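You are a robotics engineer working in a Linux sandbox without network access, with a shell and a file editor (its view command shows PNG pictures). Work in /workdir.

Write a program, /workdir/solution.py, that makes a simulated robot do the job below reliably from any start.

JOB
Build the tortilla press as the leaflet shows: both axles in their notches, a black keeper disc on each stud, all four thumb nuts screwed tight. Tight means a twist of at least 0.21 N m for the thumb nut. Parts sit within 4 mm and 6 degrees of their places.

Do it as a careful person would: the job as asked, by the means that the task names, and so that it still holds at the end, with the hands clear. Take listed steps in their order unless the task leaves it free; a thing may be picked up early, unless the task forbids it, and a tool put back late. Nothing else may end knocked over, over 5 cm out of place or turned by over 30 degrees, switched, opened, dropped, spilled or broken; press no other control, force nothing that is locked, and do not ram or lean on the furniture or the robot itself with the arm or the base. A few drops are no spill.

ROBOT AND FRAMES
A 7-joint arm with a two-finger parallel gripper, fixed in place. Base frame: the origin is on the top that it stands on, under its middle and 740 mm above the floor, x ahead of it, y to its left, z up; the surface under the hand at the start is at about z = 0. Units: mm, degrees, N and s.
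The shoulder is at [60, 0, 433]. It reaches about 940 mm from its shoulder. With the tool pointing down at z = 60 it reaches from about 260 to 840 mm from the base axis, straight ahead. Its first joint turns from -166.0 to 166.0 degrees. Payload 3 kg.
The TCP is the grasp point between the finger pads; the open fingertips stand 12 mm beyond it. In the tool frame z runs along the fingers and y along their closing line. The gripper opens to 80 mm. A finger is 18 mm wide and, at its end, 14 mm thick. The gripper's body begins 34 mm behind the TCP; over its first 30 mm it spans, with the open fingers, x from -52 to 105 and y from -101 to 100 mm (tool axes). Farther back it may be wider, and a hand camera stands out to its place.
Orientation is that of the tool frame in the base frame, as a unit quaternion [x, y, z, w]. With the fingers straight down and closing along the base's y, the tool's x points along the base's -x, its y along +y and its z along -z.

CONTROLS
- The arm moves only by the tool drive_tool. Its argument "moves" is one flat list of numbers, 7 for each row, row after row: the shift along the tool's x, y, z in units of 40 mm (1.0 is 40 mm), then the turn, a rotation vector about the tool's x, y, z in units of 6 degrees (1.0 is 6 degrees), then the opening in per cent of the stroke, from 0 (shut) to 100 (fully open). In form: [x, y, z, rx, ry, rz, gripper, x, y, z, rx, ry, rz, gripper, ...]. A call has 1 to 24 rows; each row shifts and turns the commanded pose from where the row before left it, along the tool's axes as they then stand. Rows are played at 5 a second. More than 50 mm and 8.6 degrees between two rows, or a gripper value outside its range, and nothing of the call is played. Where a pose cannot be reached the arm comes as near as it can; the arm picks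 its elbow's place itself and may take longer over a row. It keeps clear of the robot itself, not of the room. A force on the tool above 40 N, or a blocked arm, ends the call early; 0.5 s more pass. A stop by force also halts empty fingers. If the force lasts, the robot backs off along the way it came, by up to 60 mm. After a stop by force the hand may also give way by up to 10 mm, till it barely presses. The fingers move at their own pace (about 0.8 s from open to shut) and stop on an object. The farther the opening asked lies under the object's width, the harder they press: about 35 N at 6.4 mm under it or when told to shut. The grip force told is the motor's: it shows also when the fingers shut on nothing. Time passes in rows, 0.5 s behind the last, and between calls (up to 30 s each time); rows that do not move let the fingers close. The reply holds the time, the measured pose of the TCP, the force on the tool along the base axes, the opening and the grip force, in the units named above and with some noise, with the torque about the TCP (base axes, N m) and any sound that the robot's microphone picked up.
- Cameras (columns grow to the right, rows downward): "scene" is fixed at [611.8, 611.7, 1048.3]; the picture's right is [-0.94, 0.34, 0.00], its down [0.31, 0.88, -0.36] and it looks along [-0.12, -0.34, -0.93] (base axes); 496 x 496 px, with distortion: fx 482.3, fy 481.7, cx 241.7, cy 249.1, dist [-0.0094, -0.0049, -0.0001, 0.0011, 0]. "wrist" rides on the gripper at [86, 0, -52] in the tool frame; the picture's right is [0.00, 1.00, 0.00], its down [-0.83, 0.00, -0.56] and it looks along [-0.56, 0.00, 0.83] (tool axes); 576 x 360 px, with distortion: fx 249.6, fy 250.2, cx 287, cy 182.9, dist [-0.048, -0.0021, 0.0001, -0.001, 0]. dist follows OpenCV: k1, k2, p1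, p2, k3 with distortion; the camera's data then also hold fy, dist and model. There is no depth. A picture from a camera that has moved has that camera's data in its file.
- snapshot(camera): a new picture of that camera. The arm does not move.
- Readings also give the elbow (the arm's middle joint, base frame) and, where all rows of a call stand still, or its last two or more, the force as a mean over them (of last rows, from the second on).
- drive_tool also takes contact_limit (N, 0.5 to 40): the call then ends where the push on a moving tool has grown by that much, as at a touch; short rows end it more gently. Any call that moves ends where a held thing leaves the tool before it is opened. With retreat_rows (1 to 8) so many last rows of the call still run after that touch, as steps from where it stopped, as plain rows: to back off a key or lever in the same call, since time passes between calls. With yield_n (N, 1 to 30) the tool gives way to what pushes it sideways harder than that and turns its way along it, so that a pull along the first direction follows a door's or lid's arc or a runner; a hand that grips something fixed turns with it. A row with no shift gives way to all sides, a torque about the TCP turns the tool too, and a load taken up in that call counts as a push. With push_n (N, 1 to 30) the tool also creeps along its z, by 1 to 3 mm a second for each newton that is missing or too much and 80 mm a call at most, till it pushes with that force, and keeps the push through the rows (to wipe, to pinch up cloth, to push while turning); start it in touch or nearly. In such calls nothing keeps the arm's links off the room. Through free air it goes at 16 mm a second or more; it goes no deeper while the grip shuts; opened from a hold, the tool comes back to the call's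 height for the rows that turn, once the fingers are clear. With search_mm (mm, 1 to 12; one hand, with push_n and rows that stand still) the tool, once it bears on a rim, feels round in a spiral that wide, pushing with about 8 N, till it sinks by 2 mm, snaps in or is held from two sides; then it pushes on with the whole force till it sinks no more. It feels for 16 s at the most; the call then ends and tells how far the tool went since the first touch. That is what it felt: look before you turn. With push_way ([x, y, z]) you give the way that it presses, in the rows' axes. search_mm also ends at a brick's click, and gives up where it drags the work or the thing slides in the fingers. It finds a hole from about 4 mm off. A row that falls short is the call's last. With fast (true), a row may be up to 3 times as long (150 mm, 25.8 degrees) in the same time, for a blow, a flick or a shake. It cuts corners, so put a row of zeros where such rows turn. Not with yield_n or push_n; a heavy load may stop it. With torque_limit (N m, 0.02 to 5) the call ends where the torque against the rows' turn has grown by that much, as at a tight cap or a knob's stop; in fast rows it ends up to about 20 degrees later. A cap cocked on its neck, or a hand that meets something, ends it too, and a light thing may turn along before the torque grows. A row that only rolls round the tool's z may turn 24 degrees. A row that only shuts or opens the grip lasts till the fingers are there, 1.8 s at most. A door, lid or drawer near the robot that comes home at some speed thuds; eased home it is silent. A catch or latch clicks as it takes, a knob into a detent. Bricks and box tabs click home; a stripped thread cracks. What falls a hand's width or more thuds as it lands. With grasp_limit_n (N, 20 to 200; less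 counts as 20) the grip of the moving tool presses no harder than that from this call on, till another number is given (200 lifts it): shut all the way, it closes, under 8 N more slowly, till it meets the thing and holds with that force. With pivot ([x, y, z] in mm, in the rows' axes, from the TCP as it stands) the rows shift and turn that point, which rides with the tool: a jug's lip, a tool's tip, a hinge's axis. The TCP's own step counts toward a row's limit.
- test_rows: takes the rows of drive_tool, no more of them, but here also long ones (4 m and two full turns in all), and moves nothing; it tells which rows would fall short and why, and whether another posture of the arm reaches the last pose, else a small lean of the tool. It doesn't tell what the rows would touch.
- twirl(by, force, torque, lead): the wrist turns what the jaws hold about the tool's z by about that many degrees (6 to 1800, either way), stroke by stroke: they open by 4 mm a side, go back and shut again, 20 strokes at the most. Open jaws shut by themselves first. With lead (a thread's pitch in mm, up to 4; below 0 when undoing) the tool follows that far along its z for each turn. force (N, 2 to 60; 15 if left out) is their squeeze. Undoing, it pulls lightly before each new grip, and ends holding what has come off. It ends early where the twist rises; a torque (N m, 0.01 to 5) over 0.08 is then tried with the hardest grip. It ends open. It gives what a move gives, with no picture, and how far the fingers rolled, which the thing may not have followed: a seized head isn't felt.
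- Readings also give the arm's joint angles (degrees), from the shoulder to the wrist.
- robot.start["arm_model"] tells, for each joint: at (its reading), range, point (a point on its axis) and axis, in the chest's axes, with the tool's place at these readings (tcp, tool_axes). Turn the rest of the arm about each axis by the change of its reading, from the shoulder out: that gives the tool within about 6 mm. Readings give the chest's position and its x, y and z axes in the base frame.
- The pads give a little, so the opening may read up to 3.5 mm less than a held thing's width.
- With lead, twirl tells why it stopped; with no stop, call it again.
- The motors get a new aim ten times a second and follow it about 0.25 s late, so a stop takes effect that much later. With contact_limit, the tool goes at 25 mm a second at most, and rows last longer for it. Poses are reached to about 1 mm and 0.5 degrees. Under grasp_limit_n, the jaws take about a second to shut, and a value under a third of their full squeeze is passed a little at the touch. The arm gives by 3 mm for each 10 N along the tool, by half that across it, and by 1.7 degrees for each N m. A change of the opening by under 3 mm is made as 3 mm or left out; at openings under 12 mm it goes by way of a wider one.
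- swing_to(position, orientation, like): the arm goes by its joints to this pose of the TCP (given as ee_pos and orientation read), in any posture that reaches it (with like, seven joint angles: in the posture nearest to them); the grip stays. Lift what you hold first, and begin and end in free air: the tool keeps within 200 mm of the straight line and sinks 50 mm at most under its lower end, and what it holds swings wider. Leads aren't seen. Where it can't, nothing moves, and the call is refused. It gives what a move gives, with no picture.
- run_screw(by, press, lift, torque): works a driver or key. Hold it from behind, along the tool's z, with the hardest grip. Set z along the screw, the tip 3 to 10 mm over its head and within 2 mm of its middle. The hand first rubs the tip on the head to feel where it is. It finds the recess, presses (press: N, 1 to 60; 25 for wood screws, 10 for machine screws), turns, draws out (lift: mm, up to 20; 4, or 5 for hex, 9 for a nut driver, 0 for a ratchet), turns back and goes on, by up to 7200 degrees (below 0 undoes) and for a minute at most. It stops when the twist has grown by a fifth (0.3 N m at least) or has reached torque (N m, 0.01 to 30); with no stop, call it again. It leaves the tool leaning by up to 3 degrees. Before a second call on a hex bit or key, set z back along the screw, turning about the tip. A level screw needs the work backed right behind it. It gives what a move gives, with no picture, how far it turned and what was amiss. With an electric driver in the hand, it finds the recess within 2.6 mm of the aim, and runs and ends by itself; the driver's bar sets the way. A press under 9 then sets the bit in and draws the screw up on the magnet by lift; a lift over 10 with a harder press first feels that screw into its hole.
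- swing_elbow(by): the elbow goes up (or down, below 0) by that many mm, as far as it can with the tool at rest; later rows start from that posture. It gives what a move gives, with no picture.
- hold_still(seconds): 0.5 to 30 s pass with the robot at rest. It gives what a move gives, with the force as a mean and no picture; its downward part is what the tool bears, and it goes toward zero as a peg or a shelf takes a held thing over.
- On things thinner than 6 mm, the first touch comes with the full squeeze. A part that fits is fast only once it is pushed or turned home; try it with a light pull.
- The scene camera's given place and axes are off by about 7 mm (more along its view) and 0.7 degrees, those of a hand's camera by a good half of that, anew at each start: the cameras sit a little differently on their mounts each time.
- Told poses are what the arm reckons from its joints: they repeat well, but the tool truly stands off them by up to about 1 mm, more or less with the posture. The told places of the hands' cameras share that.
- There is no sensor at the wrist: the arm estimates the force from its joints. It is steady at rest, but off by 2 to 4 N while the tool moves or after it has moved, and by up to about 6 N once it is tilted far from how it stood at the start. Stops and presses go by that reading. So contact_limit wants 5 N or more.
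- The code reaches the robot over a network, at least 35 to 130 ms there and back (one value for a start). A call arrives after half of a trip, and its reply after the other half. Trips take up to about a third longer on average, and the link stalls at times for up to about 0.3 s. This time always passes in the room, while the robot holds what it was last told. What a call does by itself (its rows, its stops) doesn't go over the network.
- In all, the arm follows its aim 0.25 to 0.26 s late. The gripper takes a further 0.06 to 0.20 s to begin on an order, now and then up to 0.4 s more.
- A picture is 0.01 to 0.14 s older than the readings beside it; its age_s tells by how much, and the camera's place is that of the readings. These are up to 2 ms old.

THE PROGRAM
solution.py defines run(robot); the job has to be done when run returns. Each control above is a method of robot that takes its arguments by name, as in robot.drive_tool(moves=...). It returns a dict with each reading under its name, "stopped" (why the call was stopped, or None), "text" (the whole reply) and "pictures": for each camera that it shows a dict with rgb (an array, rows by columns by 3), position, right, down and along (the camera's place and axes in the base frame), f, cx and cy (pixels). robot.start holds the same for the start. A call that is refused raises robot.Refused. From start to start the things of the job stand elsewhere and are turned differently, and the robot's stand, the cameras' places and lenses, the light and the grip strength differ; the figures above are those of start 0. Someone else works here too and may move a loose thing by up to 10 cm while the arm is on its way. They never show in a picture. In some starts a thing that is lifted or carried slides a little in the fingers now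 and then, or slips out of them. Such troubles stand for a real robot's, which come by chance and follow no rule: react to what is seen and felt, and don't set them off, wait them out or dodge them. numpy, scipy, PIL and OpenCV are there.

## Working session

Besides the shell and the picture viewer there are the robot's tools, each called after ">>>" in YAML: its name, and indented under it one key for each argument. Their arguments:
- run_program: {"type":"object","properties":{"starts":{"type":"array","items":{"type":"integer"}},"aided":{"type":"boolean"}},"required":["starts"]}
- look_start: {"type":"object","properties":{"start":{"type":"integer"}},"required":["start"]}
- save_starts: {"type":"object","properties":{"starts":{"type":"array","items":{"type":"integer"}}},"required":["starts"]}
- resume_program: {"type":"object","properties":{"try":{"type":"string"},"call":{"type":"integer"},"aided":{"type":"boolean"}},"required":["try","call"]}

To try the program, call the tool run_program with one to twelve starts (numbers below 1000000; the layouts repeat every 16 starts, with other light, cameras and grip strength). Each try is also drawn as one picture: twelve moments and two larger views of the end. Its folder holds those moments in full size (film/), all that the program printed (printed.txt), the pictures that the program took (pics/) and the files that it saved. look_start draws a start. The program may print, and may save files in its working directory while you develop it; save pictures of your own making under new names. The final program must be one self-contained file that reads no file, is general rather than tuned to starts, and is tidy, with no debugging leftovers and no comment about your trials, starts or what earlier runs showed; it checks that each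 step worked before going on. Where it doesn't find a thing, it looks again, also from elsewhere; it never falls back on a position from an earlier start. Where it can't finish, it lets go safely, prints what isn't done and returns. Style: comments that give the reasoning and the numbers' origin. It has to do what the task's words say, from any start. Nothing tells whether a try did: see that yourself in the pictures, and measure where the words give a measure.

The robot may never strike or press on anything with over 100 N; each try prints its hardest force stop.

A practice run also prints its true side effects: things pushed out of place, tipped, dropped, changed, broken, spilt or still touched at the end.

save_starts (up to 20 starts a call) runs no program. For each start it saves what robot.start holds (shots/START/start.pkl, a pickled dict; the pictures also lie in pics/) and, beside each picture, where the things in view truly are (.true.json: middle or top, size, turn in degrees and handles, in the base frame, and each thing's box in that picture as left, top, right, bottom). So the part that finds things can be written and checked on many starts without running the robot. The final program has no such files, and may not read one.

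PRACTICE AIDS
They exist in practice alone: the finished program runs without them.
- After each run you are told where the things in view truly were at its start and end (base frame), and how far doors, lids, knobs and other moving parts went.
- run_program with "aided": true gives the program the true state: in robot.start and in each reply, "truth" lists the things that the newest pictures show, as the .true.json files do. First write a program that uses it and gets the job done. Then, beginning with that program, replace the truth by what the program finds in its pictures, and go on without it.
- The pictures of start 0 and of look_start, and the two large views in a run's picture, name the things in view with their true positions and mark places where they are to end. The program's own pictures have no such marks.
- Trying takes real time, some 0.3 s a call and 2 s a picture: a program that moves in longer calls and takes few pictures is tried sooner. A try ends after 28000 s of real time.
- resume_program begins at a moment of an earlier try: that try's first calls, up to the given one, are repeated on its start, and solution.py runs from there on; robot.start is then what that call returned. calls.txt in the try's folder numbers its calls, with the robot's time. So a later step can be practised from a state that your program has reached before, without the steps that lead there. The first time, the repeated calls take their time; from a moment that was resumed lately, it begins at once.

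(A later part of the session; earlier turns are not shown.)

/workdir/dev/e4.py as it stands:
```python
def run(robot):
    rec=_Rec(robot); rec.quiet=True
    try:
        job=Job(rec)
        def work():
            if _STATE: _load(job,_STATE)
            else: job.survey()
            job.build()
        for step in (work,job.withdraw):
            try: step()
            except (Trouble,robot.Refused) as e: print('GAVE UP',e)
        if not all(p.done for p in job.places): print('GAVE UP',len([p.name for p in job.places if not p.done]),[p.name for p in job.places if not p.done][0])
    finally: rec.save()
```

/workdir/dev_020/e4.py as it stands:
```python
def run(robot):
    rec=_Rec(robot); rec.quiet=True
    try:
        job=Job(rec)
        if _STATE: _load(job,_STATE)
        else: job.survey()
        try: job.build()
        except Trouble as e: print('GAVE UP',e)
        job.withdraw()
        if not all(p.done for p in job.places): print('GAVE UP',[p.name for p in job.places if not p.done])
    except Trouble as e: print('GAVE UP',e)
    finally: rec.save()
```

View /tmp/a.png

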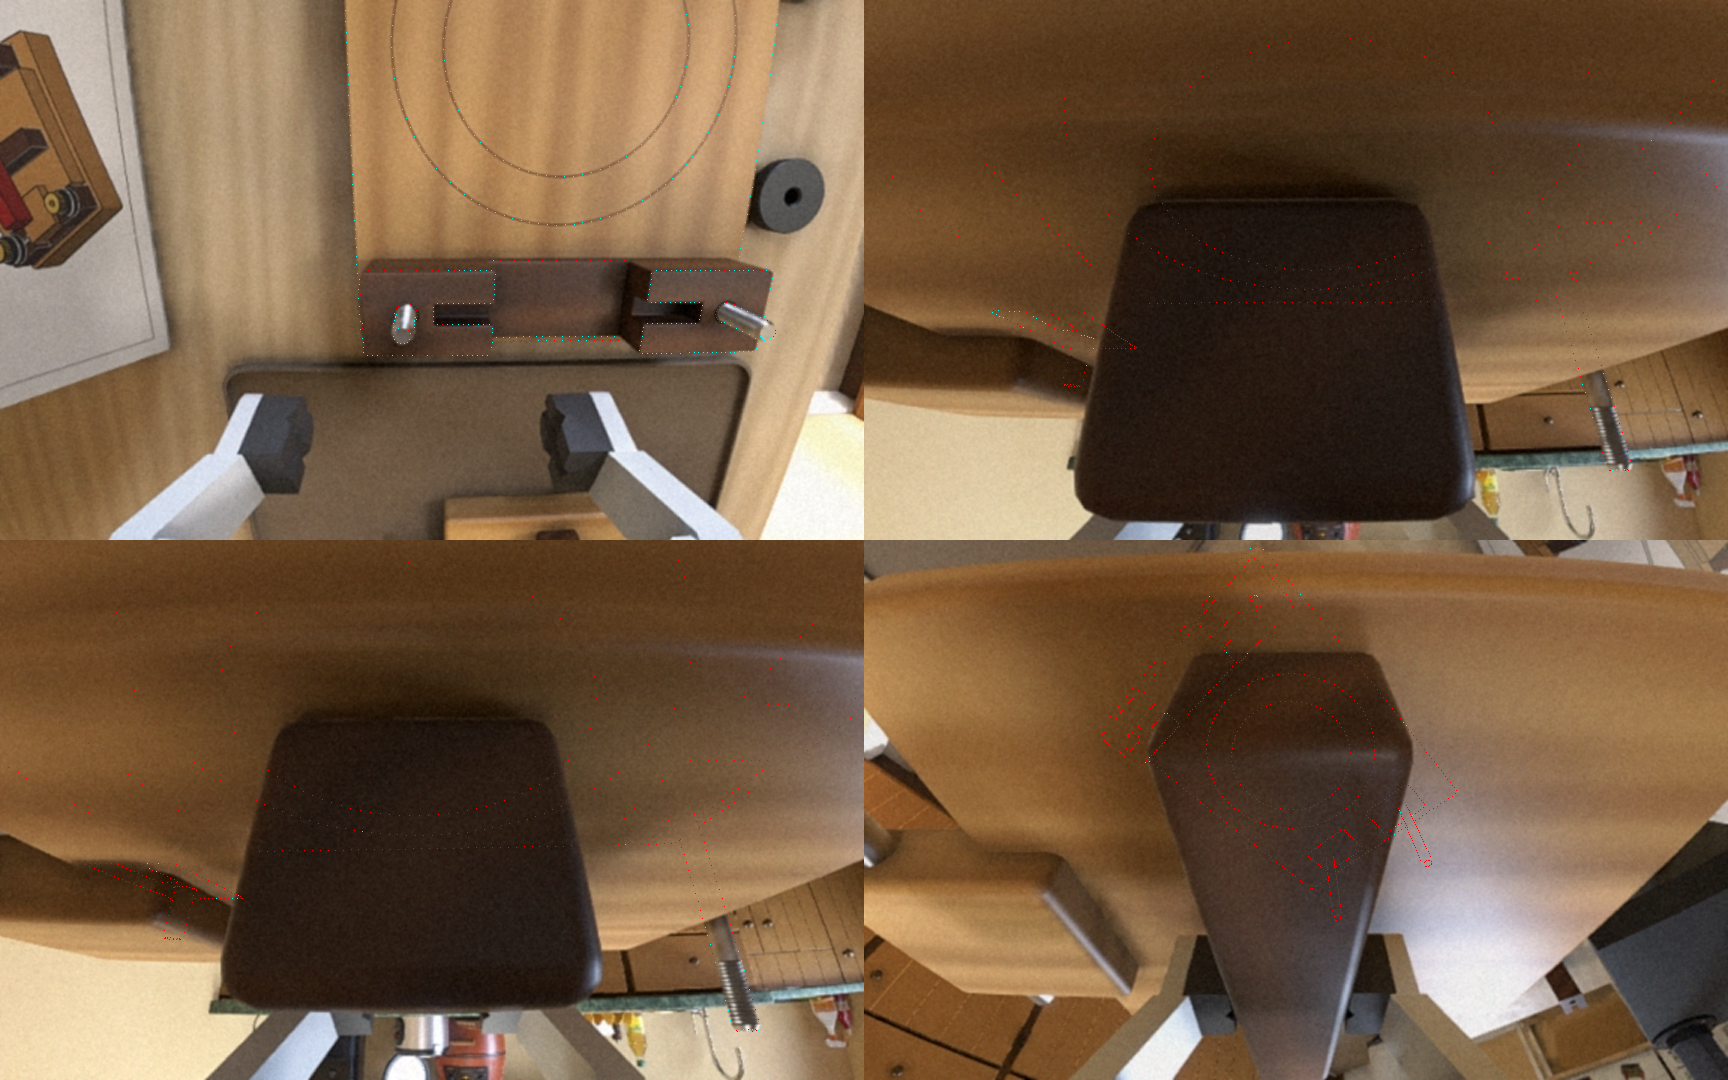

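```bash
cd /workdir/dev; wc -l p*.py hook.py e4.py; cat p1_shapes.py
```

```text
  316 p1_shapes.py
  279 p2_vision.py
  342 p3_arm.py
  292 p4_job.py
  510 p5_pick.py
   43 hook.py
   13 e4.py
 1795 total
"""Build the tortilla press in the leaflet's order: yoke, top plate, posts, lever, discs, nuts.

Every part is found by matching a wire model of it to the pictures. The wrist camera's mount is
calibrated on the press base first. Grasps are chosen by their clearance from all that is known.
A held part is measured again in the fingers, against the base, just before it is set down.

Units are mm, degrees and N. A pose is a 4 x 4 matrix.
"""
import contextlib
import copy
import functools
import itertools

import cv2
import numpy as np
from scipy.spatial import cKDTree
from scipy.spatial.transform import Rotation

inv, norm = np.linalg.inv, np.linalg.norm


# ---------------------------------------------------------------------------------------- poses

def pose_of(position=(0, 0, 0), rotation=np.eye(3)):
    T = np.eye(4)
    T[:3, :3], T[:3, 3] = rotation, position
    return T


def twist(v):
    """The pose made of a shift v[:3] and a rotation vector v[3:]."""
    return pose_of(v[:3], Rotation.from_rotvec(v[3:], degrees=True).as_matrix())


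def untwist(T):
    return np.r_[T[:3, 3], Rotation.from_matrix(T[:3, :3]).as_rotvec(degrees=True)]


def flat(x=0., y=0., z=0., yaw=0.):
    return twist([x, y, z, 0, 0, yaw])


def apply(T, points):
    return points @ T[:3, :3].T + T[:3, 3]


def raised(T, dz):
    return flat(z=dz) @ T


def wrap(angle):
    return (angle + 180) % 360 - 180


def yaw_of(T):
    """Heading of a pose's y axis, so that it serves for parts and for the downward tool alike."""
    return np.degrees(np.arctan2(-T[0, 1], T[1, 1]))


def tilt_of(T):
    return np.degrees(np.arccos(min(1., abs(T[2, 2]))))


def heading(angle):
    return np.array([np.cos(np.radians(angle)), np.sin(np.radians(angle)), 0.])


DOWN = pose_of(rotation=np.diag([-1., 1., -1.]))  # the tool with its fingers straight down


# --------------------------------------------------------------------------------------- models

class Shape:
    """A thing in its own frame (z = 0 at its foot): points along its edges, and solid boxes."""

    def __init__(self):
        self.point, self.tangent = np.zeros((0, 3)), np.zeros((0, 3))
        self.edge = np.zeros(0, int)
        self.groove = np.zeros(0, bool)   # a thin dark line, not a step in colour
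        self.search = np.zeros(0, bool)   # level, and seen from any side: used to find the thing
        self.weight, self.radius = np.zeros(0), np.zeros(0)
        self.outward = np.zeros((0, 3))   # at a rounded edge, from the middle of the rounding
        self.boxes = np.zeros((0, 2, 3))
        self.drum = None                  # radius and height of a round part
        self.face = np.zeros((0, 3))      # points at which its colour is read

    def add(self, point, tangent, groove=False, search=False, weight=1., radius=0.):
        n = len(point)
        self.point, self.tangent = np.r_[self.point, point], np.r_[self.tangent, tangent]
        self.edge = np.r_[self.edge, [len(self.edge)] * n]
        self.groove, self.search = np.r_[self.groove, [groove] * n], np.r_[self.search, [search] * n]
        self.weight, self.radius = np.r_[self.weight, [weight] * n], np.r_[self.radius, [radius] * n]
        self.outward = np.r_[self.outward, np.zeros((n, 3))]

    def line(self, a, b, trim=2., gap=2., **kind):
        """Corners are rounded, so a line is trimmed at both ends."""
        a, b = np.array(a, float), np.array(b, float)
        length = norm(b - a)
        along = np.linspace(trim, length - trim, max(2, int((length - 2 * trim) / gap) + 1))
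        self.add(a + along[:, None] * (b - a) / length, np.tile((b - a) / length, (len(along), 1)), **kind)

    def path(self, corners, z, **kind):
        for a, b in zip(corners, corners[1:]):
            self.line([*a, z], [*b, z], **kind)

    def rect(self, x0, x1, y0, y1, z, **kind):
        self.path([(x0, y0), (x1, y0), (x1, y1), (x0, y1), (x0, y0)], z, **kind)

    def ring(self, x, y, z, r, gap=1.2, **kind):
        a = np.linspace(0, 2 * np.pi, int(2 * np.pi * r / gap), endpoint=False)
        self.add(np.c_[x + r * np.cos(a), y + r * np.sin(a), 0 * a + z],
                 np.c_[-np.sin(a), np.cos(a), 0 * a], **kind)

    def rod(self, a, b, r, **kind):
        """A rod's two edges lie where the view grazes it; see outline()."""
        self.line(a, b, radius=r, **kind)
        self.line(a, b, radius=-r, **kind)
        across = r * (np.array(a) == b)
        self.box(*np.c_[np.minimum(a, b) - .7 * across, np.maximum(a, b) + .7 * across].ravel())

    def box(self, x0, x1, y0, y1, z0, z1):
        corners = np.sort([[x0, y0, z0], [x1, y1, z1]], axis=0)
        self.boxes = np.r_[self.boxes, corners[None]]

    def block(self, x0, x1, y0, y1, z0, z1, r, foot=True, gap=3.):
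        """A box whose edges are rounded by r."""
        self.box(x0, x1, y0, y1, z0, z1)
        for z, up in ((z1, 1), (z0, -1))[:1 + foot]:
            corners = [(x0 + r, y0 + r), (x1 - r, y0 + r), (x1 - r, y1 - r), (x0 + r, y1 - r)]
            for a, b in zip(corners, corners[1:] + corners):
                first = len(self.point)
                short = norm(np.subtract(a, b)) < 30   # few points would fix the length too weakly
                self.line([*a, z - up * r], [*b, z - up * r], 1, 1 if short else gap, search=up > 0, radius=r)
                self.outward[first:] = (np.cross(self.tangent[-1], [0, 0, 1]) + [0, 0, up]) / np.sqrt(2)

    def join(self, other, T):
        """Take in another shape that stands square to this one, at the pose T."""
        self.edge = np.r_[self.edge, other.edge + len(self.edge)]
        self.point = np.r_[self.point, apply(T, other.point)]
        self.tangent = np.r_[self.tangent, other.tangent @ T[:3, :3].T]
        self.outward = np.r_[self.outward, other.outward @ T[:3, :3].T]
        self.boxes = np.r_[self.boxes, np.sort(apply(T, other.boxes), axis=1)]
        for name in ("groove", "search", "weight", "radius"):
            setattr(self, name, np.r_[getattr(self, name), getattr(other, name)])

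    def outline(self, eye):
        """The edge points as seen from the eye, and which of them are mere changes of shade."""
        side = np.cross(self.tangent, self.point - eye)
        side /= norm(side, axis=1)[:, None] + 1e-9
        facing = (side * self.outward).sum(1)
        side[facing < 0] *= -1
        soft = self.outward.any(1) & (abs(facing) < .66)  # the view doesn't graze the rounding
        side[soft] = self.outward[soft]
        return self.point + side * self.radius[:, None], soft


# All sizes were measured by fitting these models to close pictures of the parts.
BASE_TOP = 36.
TALL_STUDS = [(104., -44.), (104., 44.)]      # up to z = 117, in the posts' pockets
SHORT_STUDS = [(-104., -66.), (-104., 66.)]   # up to z = 83, for the yoke
STUD_TOP = {**dict.fromkeys(TALL_STUDS, 117.), **dict.fromkeys(SHORT_STUDS, 83.)}
TRAY_FLOOR = 4.


def base_shape():
    s = Shape()
    s.block(-128, 128, -90, 90, 0, BASE_TOP, 1, foot=False, gap=4)
    for r in (71.7, 50.8):
        s.ring(0, 0, BASE_TOP, r, gap=4, groove=True, search=True)
    for side in (-1, 1):
        s.rect(87.4, 120.6, side * 13.4, side * 60.6, BASE_TOP, trim=3, gap=3, search=True)
    for (x, y), top in STUD_TOP.items():
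        s.rod([x, y, BASE_TOP], [x, y, top], 3.8, trim=3, gap=3)
        s.ring(x, y, top, 3.)
    s.face = np.array([[x, y, BASE_TOP] for x in (-120, -90, 0, 84) for y in (-85, 85)])
    return s


def yoke_shape():
    s = Shape()
    for side in (-1, 1):
        inner, outer, notch = side * 31.2, side * 83.8, side * 55
        s.path([(4.5, inner), (18, inner), (18, outer), (-18, outer), (-18, inner), (-4.5, inner)],
               26, trim=1.5, search=True)
        s.path([(-4.5, inner), (-4.5, notch), (4.5, notch), (4.5, inner)], 26, trim=1.5, search=True)
        s.ring(0, side * 66, 26, 4.5, search=True, weight=2.)
        s.line([side * 18, -31, 8], [side * 18, 31, 8], gap=3)
        s.box(-18, 18, inner, outer, 0, 26)
    s.rect(-18, 18, -84, 84, 0, trim=3, gap=4, weight=.5)
    s.box(-18, 18, -84, 84, 0, 8)
    s.face = np.array([[x, y, 26.] for x in (-11, 11) for y in (-76, -50, 50, 76)])
    return s


def plate_shape():
    s = Shape()
    s.block(-62, 98, -80, 80, 0, 20, 2, gap=4)
    s.block(-5, 21, -72, 72, 20, 44, 3)      # the pressure bar
    s.block(-98, -42, -30, 30, 12, 30, 2, foot=False)   # the hinge tab
    for side in (-1, 1):
        s.rod([-86, side * 30, 22], [-86, side * 53, 22], 3., weight=.5)
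    s.face = np.array([[x, y, 20.] for x in (50, 85) for y in (-60, -20, 20, 60)])
    return s


def post_shape():
    s = Shape()
    s.path([(4.5, -22.8), (15.9, -22.8), (15.9, 22.8), (-15.9, 22.8), (-15.9, -22.8), (-4.5, -22.8)],
           64, search=True)
    s.path([(-4.5, -23), (-4.5, -3.8), (4.5, -3.8), (4.5, -23)], 64, trim=1.5, search=True, weight=1.5)
    s.ring(0, 7, 64, 4.5, search=True, weight=2.)
    s.rect(-15.9, 15.9, -22.8, 22.8, 0, trim=3, gap=3, weight=.5)
    for x, y in itertools.product((-15.5, 15.5), (-22.5, 22.5)):
        s.line([x, y, 0], [x, y, 64], gap=4, weight=.7)
    s.box(-16, 16, -23, 23, 0, 64)
    s.face = np.array([[x, y, 64.] for x in (-10, 10) for y in (-15, 0, 15)])
    return s


def lever_shape():
    s = Shape()
    s.block(-108, 108, -12.5, 12.5, 0, 22, 3)
    for side in (-1, 1):
        s.rod([96, side * 12.5, 10.5], [96, side * 31.5, 10.5], 3., gap=1, weight=.4)
    s.face = np.array([[x, 0, 22.] for x in range(-90, 91, 20)])
    return s


def round_shape(radius, height, bore, r):
    """A drum whose rims are rounded by r."""
    s = Shape()
    for z, up in ((height, 1), (0, -1)):
        first = len(s.point)
        s.ring(0, 0, z - up * r, radius - r, gap=2, search=up > 0, radius=r, weight=1. if r or up > 0 else .5)
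        if r:
            s.outward[first:] = (np.cross(s.tangent[first:], [0, 0, 1]) + [0, 0, up]) / np.sqrt(2)
    s.ring(0, 0, height, bore, search=True, weight=1. if r else 1.5)
    for a in (15, 45, 75):  # three boxes inside the circle
        x, y = radius * heading(a)[:2]
        s.box(-x, x, -y, y, 0, height)
    s.drum = radius, height
    s.face = np.array([.65 * radius * heading(a) + [0, 0, height] for a in range(0, 360, 30)])
    return s


def leaflet_shape():
    """A sheet 420 wide that leans back by 30 degrees; as a solid, a flight of low steps."""
    s = Shape()
    s.line([-210, -96, 0], [210, -96, 0], gap=8, search=True)
    s.line([-210, 54, 265], [210, 54, 265], gap=8, search=True)
    for x in (-210, 210):
        s.line([x, -96, 0], [x, 54, 265], gap=6)
    for z in np.arange(0, 265, 265 / 20):
        s.box(-210, 210, -93 + z * 150 / 265, 96 - z * 36 / 265, z, z + 265 / 20)
    s.face = np.array([[x, -96 + z * 150 / 265, z] for x in range(-200, 201, 50) for z in (10, 90, 170, 255)])
    return s


def tray_shape():
    """Only the rim is a solid: the floor is what the fingers are meant to come down to."""
    s = Shape()
    s.rect(-150, 150, -160, 160, 7, trim=18, gap=6, search=True)
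    for side in (-1, 1):
        s.box(side * 145, side * 150, -160, 160, -10, 9)
        s.box(-150, 150, side * 155, side * 160, -10, 9)
    s.face = np.array([[x, y, 7.] for x in (-130, -45, 45, 130) for y in (-140, -50, 50, 140)])
    return s


def stand_shape():
    """The robot's own plate, which overhangs the table, with its foot and the pole on it."""
    s = Shape()
    s.box(-205, 162, -155, 217, 68, 100)
    s.box(-130, 130, -130, 130, 0, 68)
    s.box(-100, 150, -100, 100, 100, 330)
    s.box(-195, -105, 120, 210, 100, 900)
    return s


SHAPES = {"base": base_shape(), "yoke": yoke_shape(), "plate": plate_shape(), "post": post_shape(),
          "lever": lever_shape(), "disc": round_shape(19.9, 9., 5., 1.), "nut": round_shape(14.5, 15., 4.2, 0.),
          "leaflet": leaflet_shape(), "tray": tray_shape(), "stand": stand_shape()}


class Thing:
    def __init__(self, kind, pose, score=1.):
        self.kind, self.shape, self.pose, self.score = kind, SHAPES[kind], pose, score

    @property
    def position(self):
        return self.pose[:3, 3]

    def corners(self):
        """The corners of its boxes in the room, eight a box."""
        pick = np.array(list(itertools.product((0, 1), repeat=3)))
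        return apply(self.pose, self.shape.boxes[:, pick, np.arange(3)])

    def distance(self, points):
        return box_distance(apply(inv(self.pose), points), self.shape.boxes)


def box_distance(points, boxes):
    """Each point's distance from the nearest of the boxes; below zero inside."""
    out = np.maximum(boxes[:, None, 0] - points, points - boxes[:, None, 1])
    return (norm(np.maximum(out, 0), axis=2) + np.minimum(out.max(2), 0)).min(0)


def blocked(points, eye, boxes, margin):
    """Whether any of the boxes, grown by the margin, lies between each point and the eye."""
    ray = eye - points
    ray = np.where(abs(ray) < 1e-6, 1e-6, ray)
    a, b = (boxes[:, None, 0] - margin - points) / ray, (boxes[:, None, 1] + margin - points) / ray
    enter, leave = np.minimum(a, b).max(2), np.maximum(a, b).min(2)
    return ((leave > np.maximum(enter, 0)) & (enter < 1)).any(0)
```

```bash
cd /workdir/dev; cat p2_vision.py
```

```text
# ------------------------------------------------------------------------------------- pictures

class View:
    """One picture and its camera; `mount` corrects the camera's told pose."""

    def __init__(self, picture, mount=np.zeros(6), finger_gap=None):
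        self.rgb = picture["rgb"]
        self.smooth = cv2.GaussianBlur(self.rgb.astype(np.float32), (0, 0), .7)
        self.focal = np.array([picture["f"], picture["fy"]])
        self.centre, self.dist = np.array([picture["cx"], picture["cy"]]), np.array(picture["dist"])
        axes = np.column_stack([picture["right"], picture["down"], picture["along"]])
        self.told = pose_of(picture["position"], Rotation.from_matrix(axes).as_matrix())
        self.pose = self.told @ twist(mount)
        self.tool = self.told @ inv(CAMERA)   # of use for the wrist camera alone
        self.free = np.zeros(self.rgb.shape[:2], np.uint8)
        self.free[4:-4, 4:-4] = 1
        if finger_gap is not None:
            self.hide_fingers(finger_gap)

    def hide_fingers(self, gap):
        """Mask each finger's tip and shank, taken as boxes in the tool frame."""
        for side in (-1, 1):
            for xs, ys, zs in (((-10, 10), (-1, 16), (-9, 13)), ((-12, 11), (8, 28), (-34, -8))):
                corners = np.array(list(itertools.product(xs, side * (gap / 2 + np.array(ys)), zs)))
                uv = self.project(apply(self.tool, corners))
                cv2.fillConvexPoly(self.free, cv2.convexHull(uv.round().astype(np.int32)), 0)

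    @property
    def eye(self):
        return self.pose[:3, 3]

    def project(self, points, pose=None):
        pose = self.pose if pose is None else pose
        q = (points - pose[:3, 3]) @ pose[:3, :3]
        x, y = (q[..., i] / np.maximum(q[..., 2], 1.) for i in (0, 1))
        r2 = np.minimum(x * x + y * y, 3.)  # the lens model folds over far outside the picture
        k1, k2, p1, p2, k3 = self.dist
        gain = 1 + r2 * (k1 + r2 * (k2 + r2 * k3))
        return np.stack([x * gain + 2 * p1 * x * y + p2 * (r2 + 2 * x * x),
                         y * gain + p1 * (r2 + 2 * y * y) + 2 * p2 * x * y], -1) * self.focal + self.centre

    def read(self, image, uv):
        uv = uv.astype(np.float32)
        return cv2.remap(image, uv[..., 0], uv[..., 1], cv2.INTER_LINEAR)

    def sees(self, points, others=()):
        seen = self.read(self.free, self.project(points)[None])[0] > 0
        for other in others:
            back = inv(other.pose)
            seen &= ~blocked(apply(back, points), apply(back, self.eye), other.shape.boxes, .5)
        return seen

    def grain(self, points):
        """The length on a level surface that one pixel covers at these points."""
        ray = points - self.eye
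        return norm(ray, axis=-1) ** 2 / np.maximum(-ray[..., 2], 1.) / self.focal[0]

    def colour(self, thing, others=()):
        face = apply(thing.pose, thing.shape.face)
        face = face[self.sees(face, others)]
        return np.median(self.read(self.smooth, self.project(face)[None])[0], 0) if len(face) else None

    def edges(self, thing, others, reach):
        """Look across each visible edge of the model, up to `reach` pixels, for the picture's edge.

        Returns the model points' numbers, the pixels found, the normals and the edges' strengths.
        """
        shape, T = thing.shape, thing.pose
        eye = apply(inv(T), self.eye)
        local, soft = shape.outline(eye)
        points = apply(T, local)
        ok = self.sees(points, others) & ~soft
        if shape.drum:
            ok &= (local[:, 2] > 0) | (((eye - local) * local)[:, :2].sum(1) > 0)
        elif thing.kind != "leaflet":
            ok &= ~blocked(local, eye, shape.boxes, -.9)
        uv = self.project(points)
        along = self.project(points + shape.tangent @ T[:3, :3].T) - uv
        along /= norm(along, axis=1)[:, None] + 1e-9
        # Two edges that run side by side within the blur can't be told apart: keep the main one.
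        index = np.flatnonzero(ok)
        a, b = index[cKDTree(uv[index]).query_pairs(2.5, output_type="ndarray")].T
        close = (shape.edge[a] != shape.edge[b]) & (abs((along[a] * along[b]).sum(1)) > .9)
        a, b = a[close], b[close]
        ok[a[~shape.search[a]]] = ok[b[~shape.search[b]]] = False
        index = np.flatnonzero(ok)
        uv, along = uv[index], along[index]
        normal = along[:, ::-1] * [-1, 1]
        if not len(index):
            return index, uv, normal, np.zeros(0)
        steps = np.arange(-reach - 2, reach + 2.1, .5)
        across = uv[:, None] + steps[:, None] * normal[:, None]
        profile = sum(self.read(self.smooth, across + k * along[:, None]) for k in (-1, 0, 1)) / 3
        step = norm(profile[:, 6:-2] - profile[:, 2:-6], axis=2)
        groove = np.maximum((profile[:, 8:] + profile[:, :-8]) / 2 - profile[:, 4:-4], 0).sum(2)
        contrast = np.where(shape.groove[index, None], groove, step)
        steps = steps[4:-4]
        peak = (contrast[:, 1:-1] >= contrast[:, :-2]) & (contrast[:, 1:-1] > contrast[:, 2:])
        best = np.argmax(peak * contrast[:, 1:-1] * np.exp(-(steps[1:-1] / reach) ** 2), 1) + 1
        left, top, right = (contrast[np.arange(len(index)), best + k] for k in (-1, 0, 1))
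        offset = steps[best] + np.clip(.25 * (left - right) / np.minimum(left - 2 * top + right, -1e-6), -.5, .5)
        # Grain and noise reach about 5 grey levels; from 20 on an edge counts in full.
        return index, uv + normal * offset[:, None], normal, np.clip((top - 5) / 15, 0, 1) * peak.any(1)


# The wrist camera in the tool frame, as the robot's description gives it.
CAMERA = pose_of([86.3, 0, -52], np.column_stack([[0, 1, 0], [-.8271, 0, -.562], [-.562, 0, .8271]]))
MOUNT_ERROR = np.array([4, 4, 4, .5, .5, .5])

# How far a pose may differ from a guess: shifts along, then turns about, the thing's own axes.
LEVEL = np.array([20, 20, 2, .05, .05, 20])
LYING = np.array([20, 20, .1, .05, .05, 20])
ASKEW = np.array([20, 20, 4, 10, 10, 20])


def fit(thing, views, spread=LEVEL, others=(), reaches=(4, 3, 2, 1.5), frame=np.eye(4), mount=None):
    """Move the thing till its edges lie on those of the pictures; sets its pose and its score.

    The pose is held to the guess by `spread`, along the axes of `frame` (given in the thing's own).
    With a `mount`, the camera's mount is fitted too, and returned.
    """
    shape, guess, unframe = thing.shape, thing.pose @ frame, inv(frame)
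    x = np.zeros(6) if mount is None else np.r_[np.zeros(6), mount]
    prior = 1 / np.r_[spread, MOUNT_ERROR][:len(x)]
    for reach in reaches:
        found = [(view, *view.edges(thing, others, reach)) for view in views]
        found = [(view, shape.outline(apply(inv(thing.pose), view.eye))[0][i], uv, normal, strength, i)
                 for view, i, uv, normal, strength in found if len(i)]
        if not found:
            thing.score = 0.
            return mount

        def misses(x):
            T = guess @ twist(x[:6]) @ unframe
            return np.concatenate([
                ((view.project(apply(T, local), None if mount is None else view.told @ twist(x[6:])) - uv)
                 * normal).sum(1) for view, local, uv, normal, _, _ in found])

        strength = np.concatenate([f[4] for f in found])
        index = np.concatenate([f[5] for f in found])
        miss = misses(x)
        jacobian = np.column_stack([misses(x + d) - miss for d in np.eye(len(x)) * .01]) / .01
        step = np.zeros(len(x))
        for _ in range(5):
            weight = strength * shape.weight[index] / (1 + ((miss + jacobian @ step) / (reach / 3)) ** 2)
            step = -np.linalg.solve((jacobian.T * weight) @ jacobian + np.diag(prior ** 2),
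                                    (jacobian.T * weight) @ miss + prior ** 2 * x)
        x = x + step
        thing.pose = guess @ twist(x[:6]) @ unframe
        if mount is not None:
            for view in views:
                view.pose = view.told @ twist(x[6:])
    # The score is the share of the visible edges that the pictures confirm.
    hit = np.minimum(2 * strength, 1) * (abs(miss + jacobian @ step) < .8)
    thing.score = float(hit @ shape.weight[index] / (shape.weight[index].sum() + 8))
    return None if mount is None else x[6:]


def coloured_right(kind, rgb):
    """Wide limits, for the light and the cameras' colour casts differ, and brass may glare white."""
    r, g, b = np.moveaxis(rgb, -1, 0) + 1.
    if kind in ("base", "plate"):
        return (r > 1.15 * g) & (g > 1.3 * b) & (g > 60)
    if kind in ("yoke", "post"):
        return (r > 1.12 * g) & (r < 2.2 * g) & (g < 150)
    if kind == "lever":
        return (r > 1.45 * g) & (g < 1.4 * b)
    if kind == "disc":
        return (r < 1.4 * b) & (g < 160)
    if kind == "nut":
        return (g > 1.4 * b) & (r < 1.6 * g) | (g > 215)
    if kind == "tray":
        return (r < 2 * b) & (g < 170)
    return (r < 1.65 * b) & (g > 80)


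class Survey:
    """Pictures laid onto level planes over a square of the table, and searched there."""

    # Cell size, and the step and the range of the turns tried: the rim moves by about a cell a step.
    SEARCH = {"base": (3., 3, 360), "leaflet": (5., 2, 360), "tray": (5., 3, 180), "plate": (3., 4, 360),
              "lever": (3., 3, 180), "yoke": (1.5, 3, 180),
              "post": (1.5, 10, 360), "disc": (1.5, 360, 360), "nut": (1.5, 360, 360)}

    def __init__(self, views, low, high, others=()):
        self.views, self.low, self.high, self.others = views, np.array(low), np.array(high), list(others)
        self.layers = {}

    def layer(self, z, cell):
        """At height z: the edges' direction, as a vector of the doubled angle, and the colour."""
        if (z, cell) not in self.layers:
            x, y = np.meshgrid(*(np.arange(a, b, cell) for a, b in zip(self.low, self.high)))
            points = np.stack([x, y, 0 * x + z], -1).astype(np.float32)
            total, weights = np.zeros(x.shape, np.complex64), np.full(x.shape, 1e-6, np.float32)
            colour = np.zeros(points.shape, np.float32)
            for view in self.views:
                uv, grain = view.project(points), view.grain(points)
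                free = view.free.copy()
                for other in self.others:
                    for box in other.corners():
                        if box[:, 2].max() > z + 3 and ((box - view.eye) @ view.pose[:3, 2]).min() > 10:
                            box[:, 2] = np.maximum(box[:, 2], z)
                            outline = np.clip(view.project(box), -3000, 3000).astype(np.int32)
                            cv2.fillConvexPoly(free, cv2.convexHull(outline), 0)
                seen = cv2.erode(view.read(free, uv), np.ones((3, 3), np.uint8))
                rgb = view.read(view.smooth, uv)
                image = cv2.GaussianBlur(np.log(rgb + 40), (0, 0), .7)
                gradient = cv2.Sobel(image, -1, 1, 0) + 1j * cv2.Sobel(image, -1, 0, 1)
                edge = (gradient ** 2).sum(2) * np.clip(grain / cell, 1, 2) ** 2
                weight = seen / np.maximum(grain, .6) ** 4  # the sharpest view of a spot counts most
                total += weight * edge / (abs(edge) + .12)
                colour += weight[..., None] * rgb
                weights += weight
            total /= weights
            self.layers[z, cell] = (cv2.GaussianBlur(np.dstack([total.real, total.imag]), (0, 0), .7),
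                                    colour / weights[..., None])
        return self.layers[z, cell]

    def guesses(self, kind, floor, count):
        """The poses at which the thing's top edges match the layers best."""
        shape, (cell, turn, turns) = SHAPES[kind], self.SEARCH[kind]
        corner = (shape.point + np.sqrt(2) * shape.outward * shape.radius[:, None]).round(3)
        point, tangent, weight = (a[shape.search] for a in (corner, shape.tangent, shape.weight))
        half = int(norm(point[:, :2], axis=1).max() / cell) + 2
        best = best_yaw = None
        for yaw in range(0, turns, turn):
            spin = np.exp(1j * np.radians(yaw))
            at = (point[:, 0] + 1j * point[:, 1]) * spin / cell + half * (1 + 1j)
            normal = -((tangent[:, 0] + 1j * tangent[:, 1]) * spin) ** 2 * weight / weight.sum()
            match = 0
            for z in np.unique(point[:, 2]):
                on = point[:, 2] == z
                stamp = np.zeros((2 * half + 1, 2 * half + 1, 2), np.float32)
                np.add.at(stamp, (at[on].imag.round().astype(int), at[on].real.round().astype(int)),
                          np.c_[normal[on].real, normal[on].imag])
                layer = cv2.copyMakeBorder(self.layer(z + floor, cell)[0], *[half] * 4, cv2.BORDER_CONSTANT)
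                match = match + cv2.matchTemplate(layer, stamp, cv2.TM_CCORR)
            if best is None:
                best, best_yaw = match, np.zeros(match.shape)
            best_yaw[match > best], best = yaw, np.maximum(best, match)
        rows, columns = np.indices(best.shape)
        spin, share = np.exp(1j * np.radians(best_yaw)) / cell, 0
        for z in np.unique(shape.face[:, 2]):   # the look of the face, at each cell's best turn
            edges, colour = self.layer(z + floor, cell)
            right = coloured_right(kind, colour).astype(np.float32)
            if kind == "leaflet":   # its print tells it from the floor, which is as pale
                right *= np.minimum(cv2.blur(norm(edges, axis=2), (9, 9)) / .15, 1)
            for x, y, _ in shape.face[shape.face[:, 2] == z]:
                at = columns + 1j * rows + (x + 1j * y) * spin
                share += cv2.remap(right, np.float32(at.real), np.float32(at.imag), cv2.INTER_LINEAR) / len(shape.face)
        best *= share
        for _ in range(count):
            row, column = np.unravel_index(best.argmax(), best.shape)
            if best[row, column] < (.03 if kind == "leaflet" else .1):
                return
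            yield flat(*(self.low + [column * cell, row * cell]), floor, best_yaw[row, column])
            cv2.circle(best, (int(column), int(row)), int(max(15 / cell, half / 3)), 0, -1)

    def best_views(self, thing, count=3):
        points = apply(thing.pose, thing.shape.point[thing.shape.search])
        worth = [(view.sees(points, self.others) / view.grain(points)).mean() for view in self.views]
        return [self.views[i] for i in np.argsort(worth)[::-1][:count] if worth[i] > .5 * max(worth)]

    def find(self, kind, count, floor=TRAY_FLOOR / 2, reaches=(4, 3, 2, 1.5)):
        """Up to `count` fitted candidates of the right colour, the best first."""
        found = []
        for pose in self.guesses(kind, floor, count):
            ends = (0, 180) if kind in ("lever", "base", "post") else (0,)
            rivals = [Thing(kind, pose @ flat(yaw=yaw)) for yaw in ends]
            views = self.best_views(rivals[0])
            for rival in rivals:
                fit(rival, views, LEVEL, self.others, reaches)
            thing = max(rivals, key=lambda rival: rival.score)
            colours = [view.colour(thing, self.others) for view in views]
            if any(rgb is not None and coloured_right(kind, rgb) for rgb in colours):
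                found.append(thing)
        return sorted(found, key=lambda thing: -thing.score)
```

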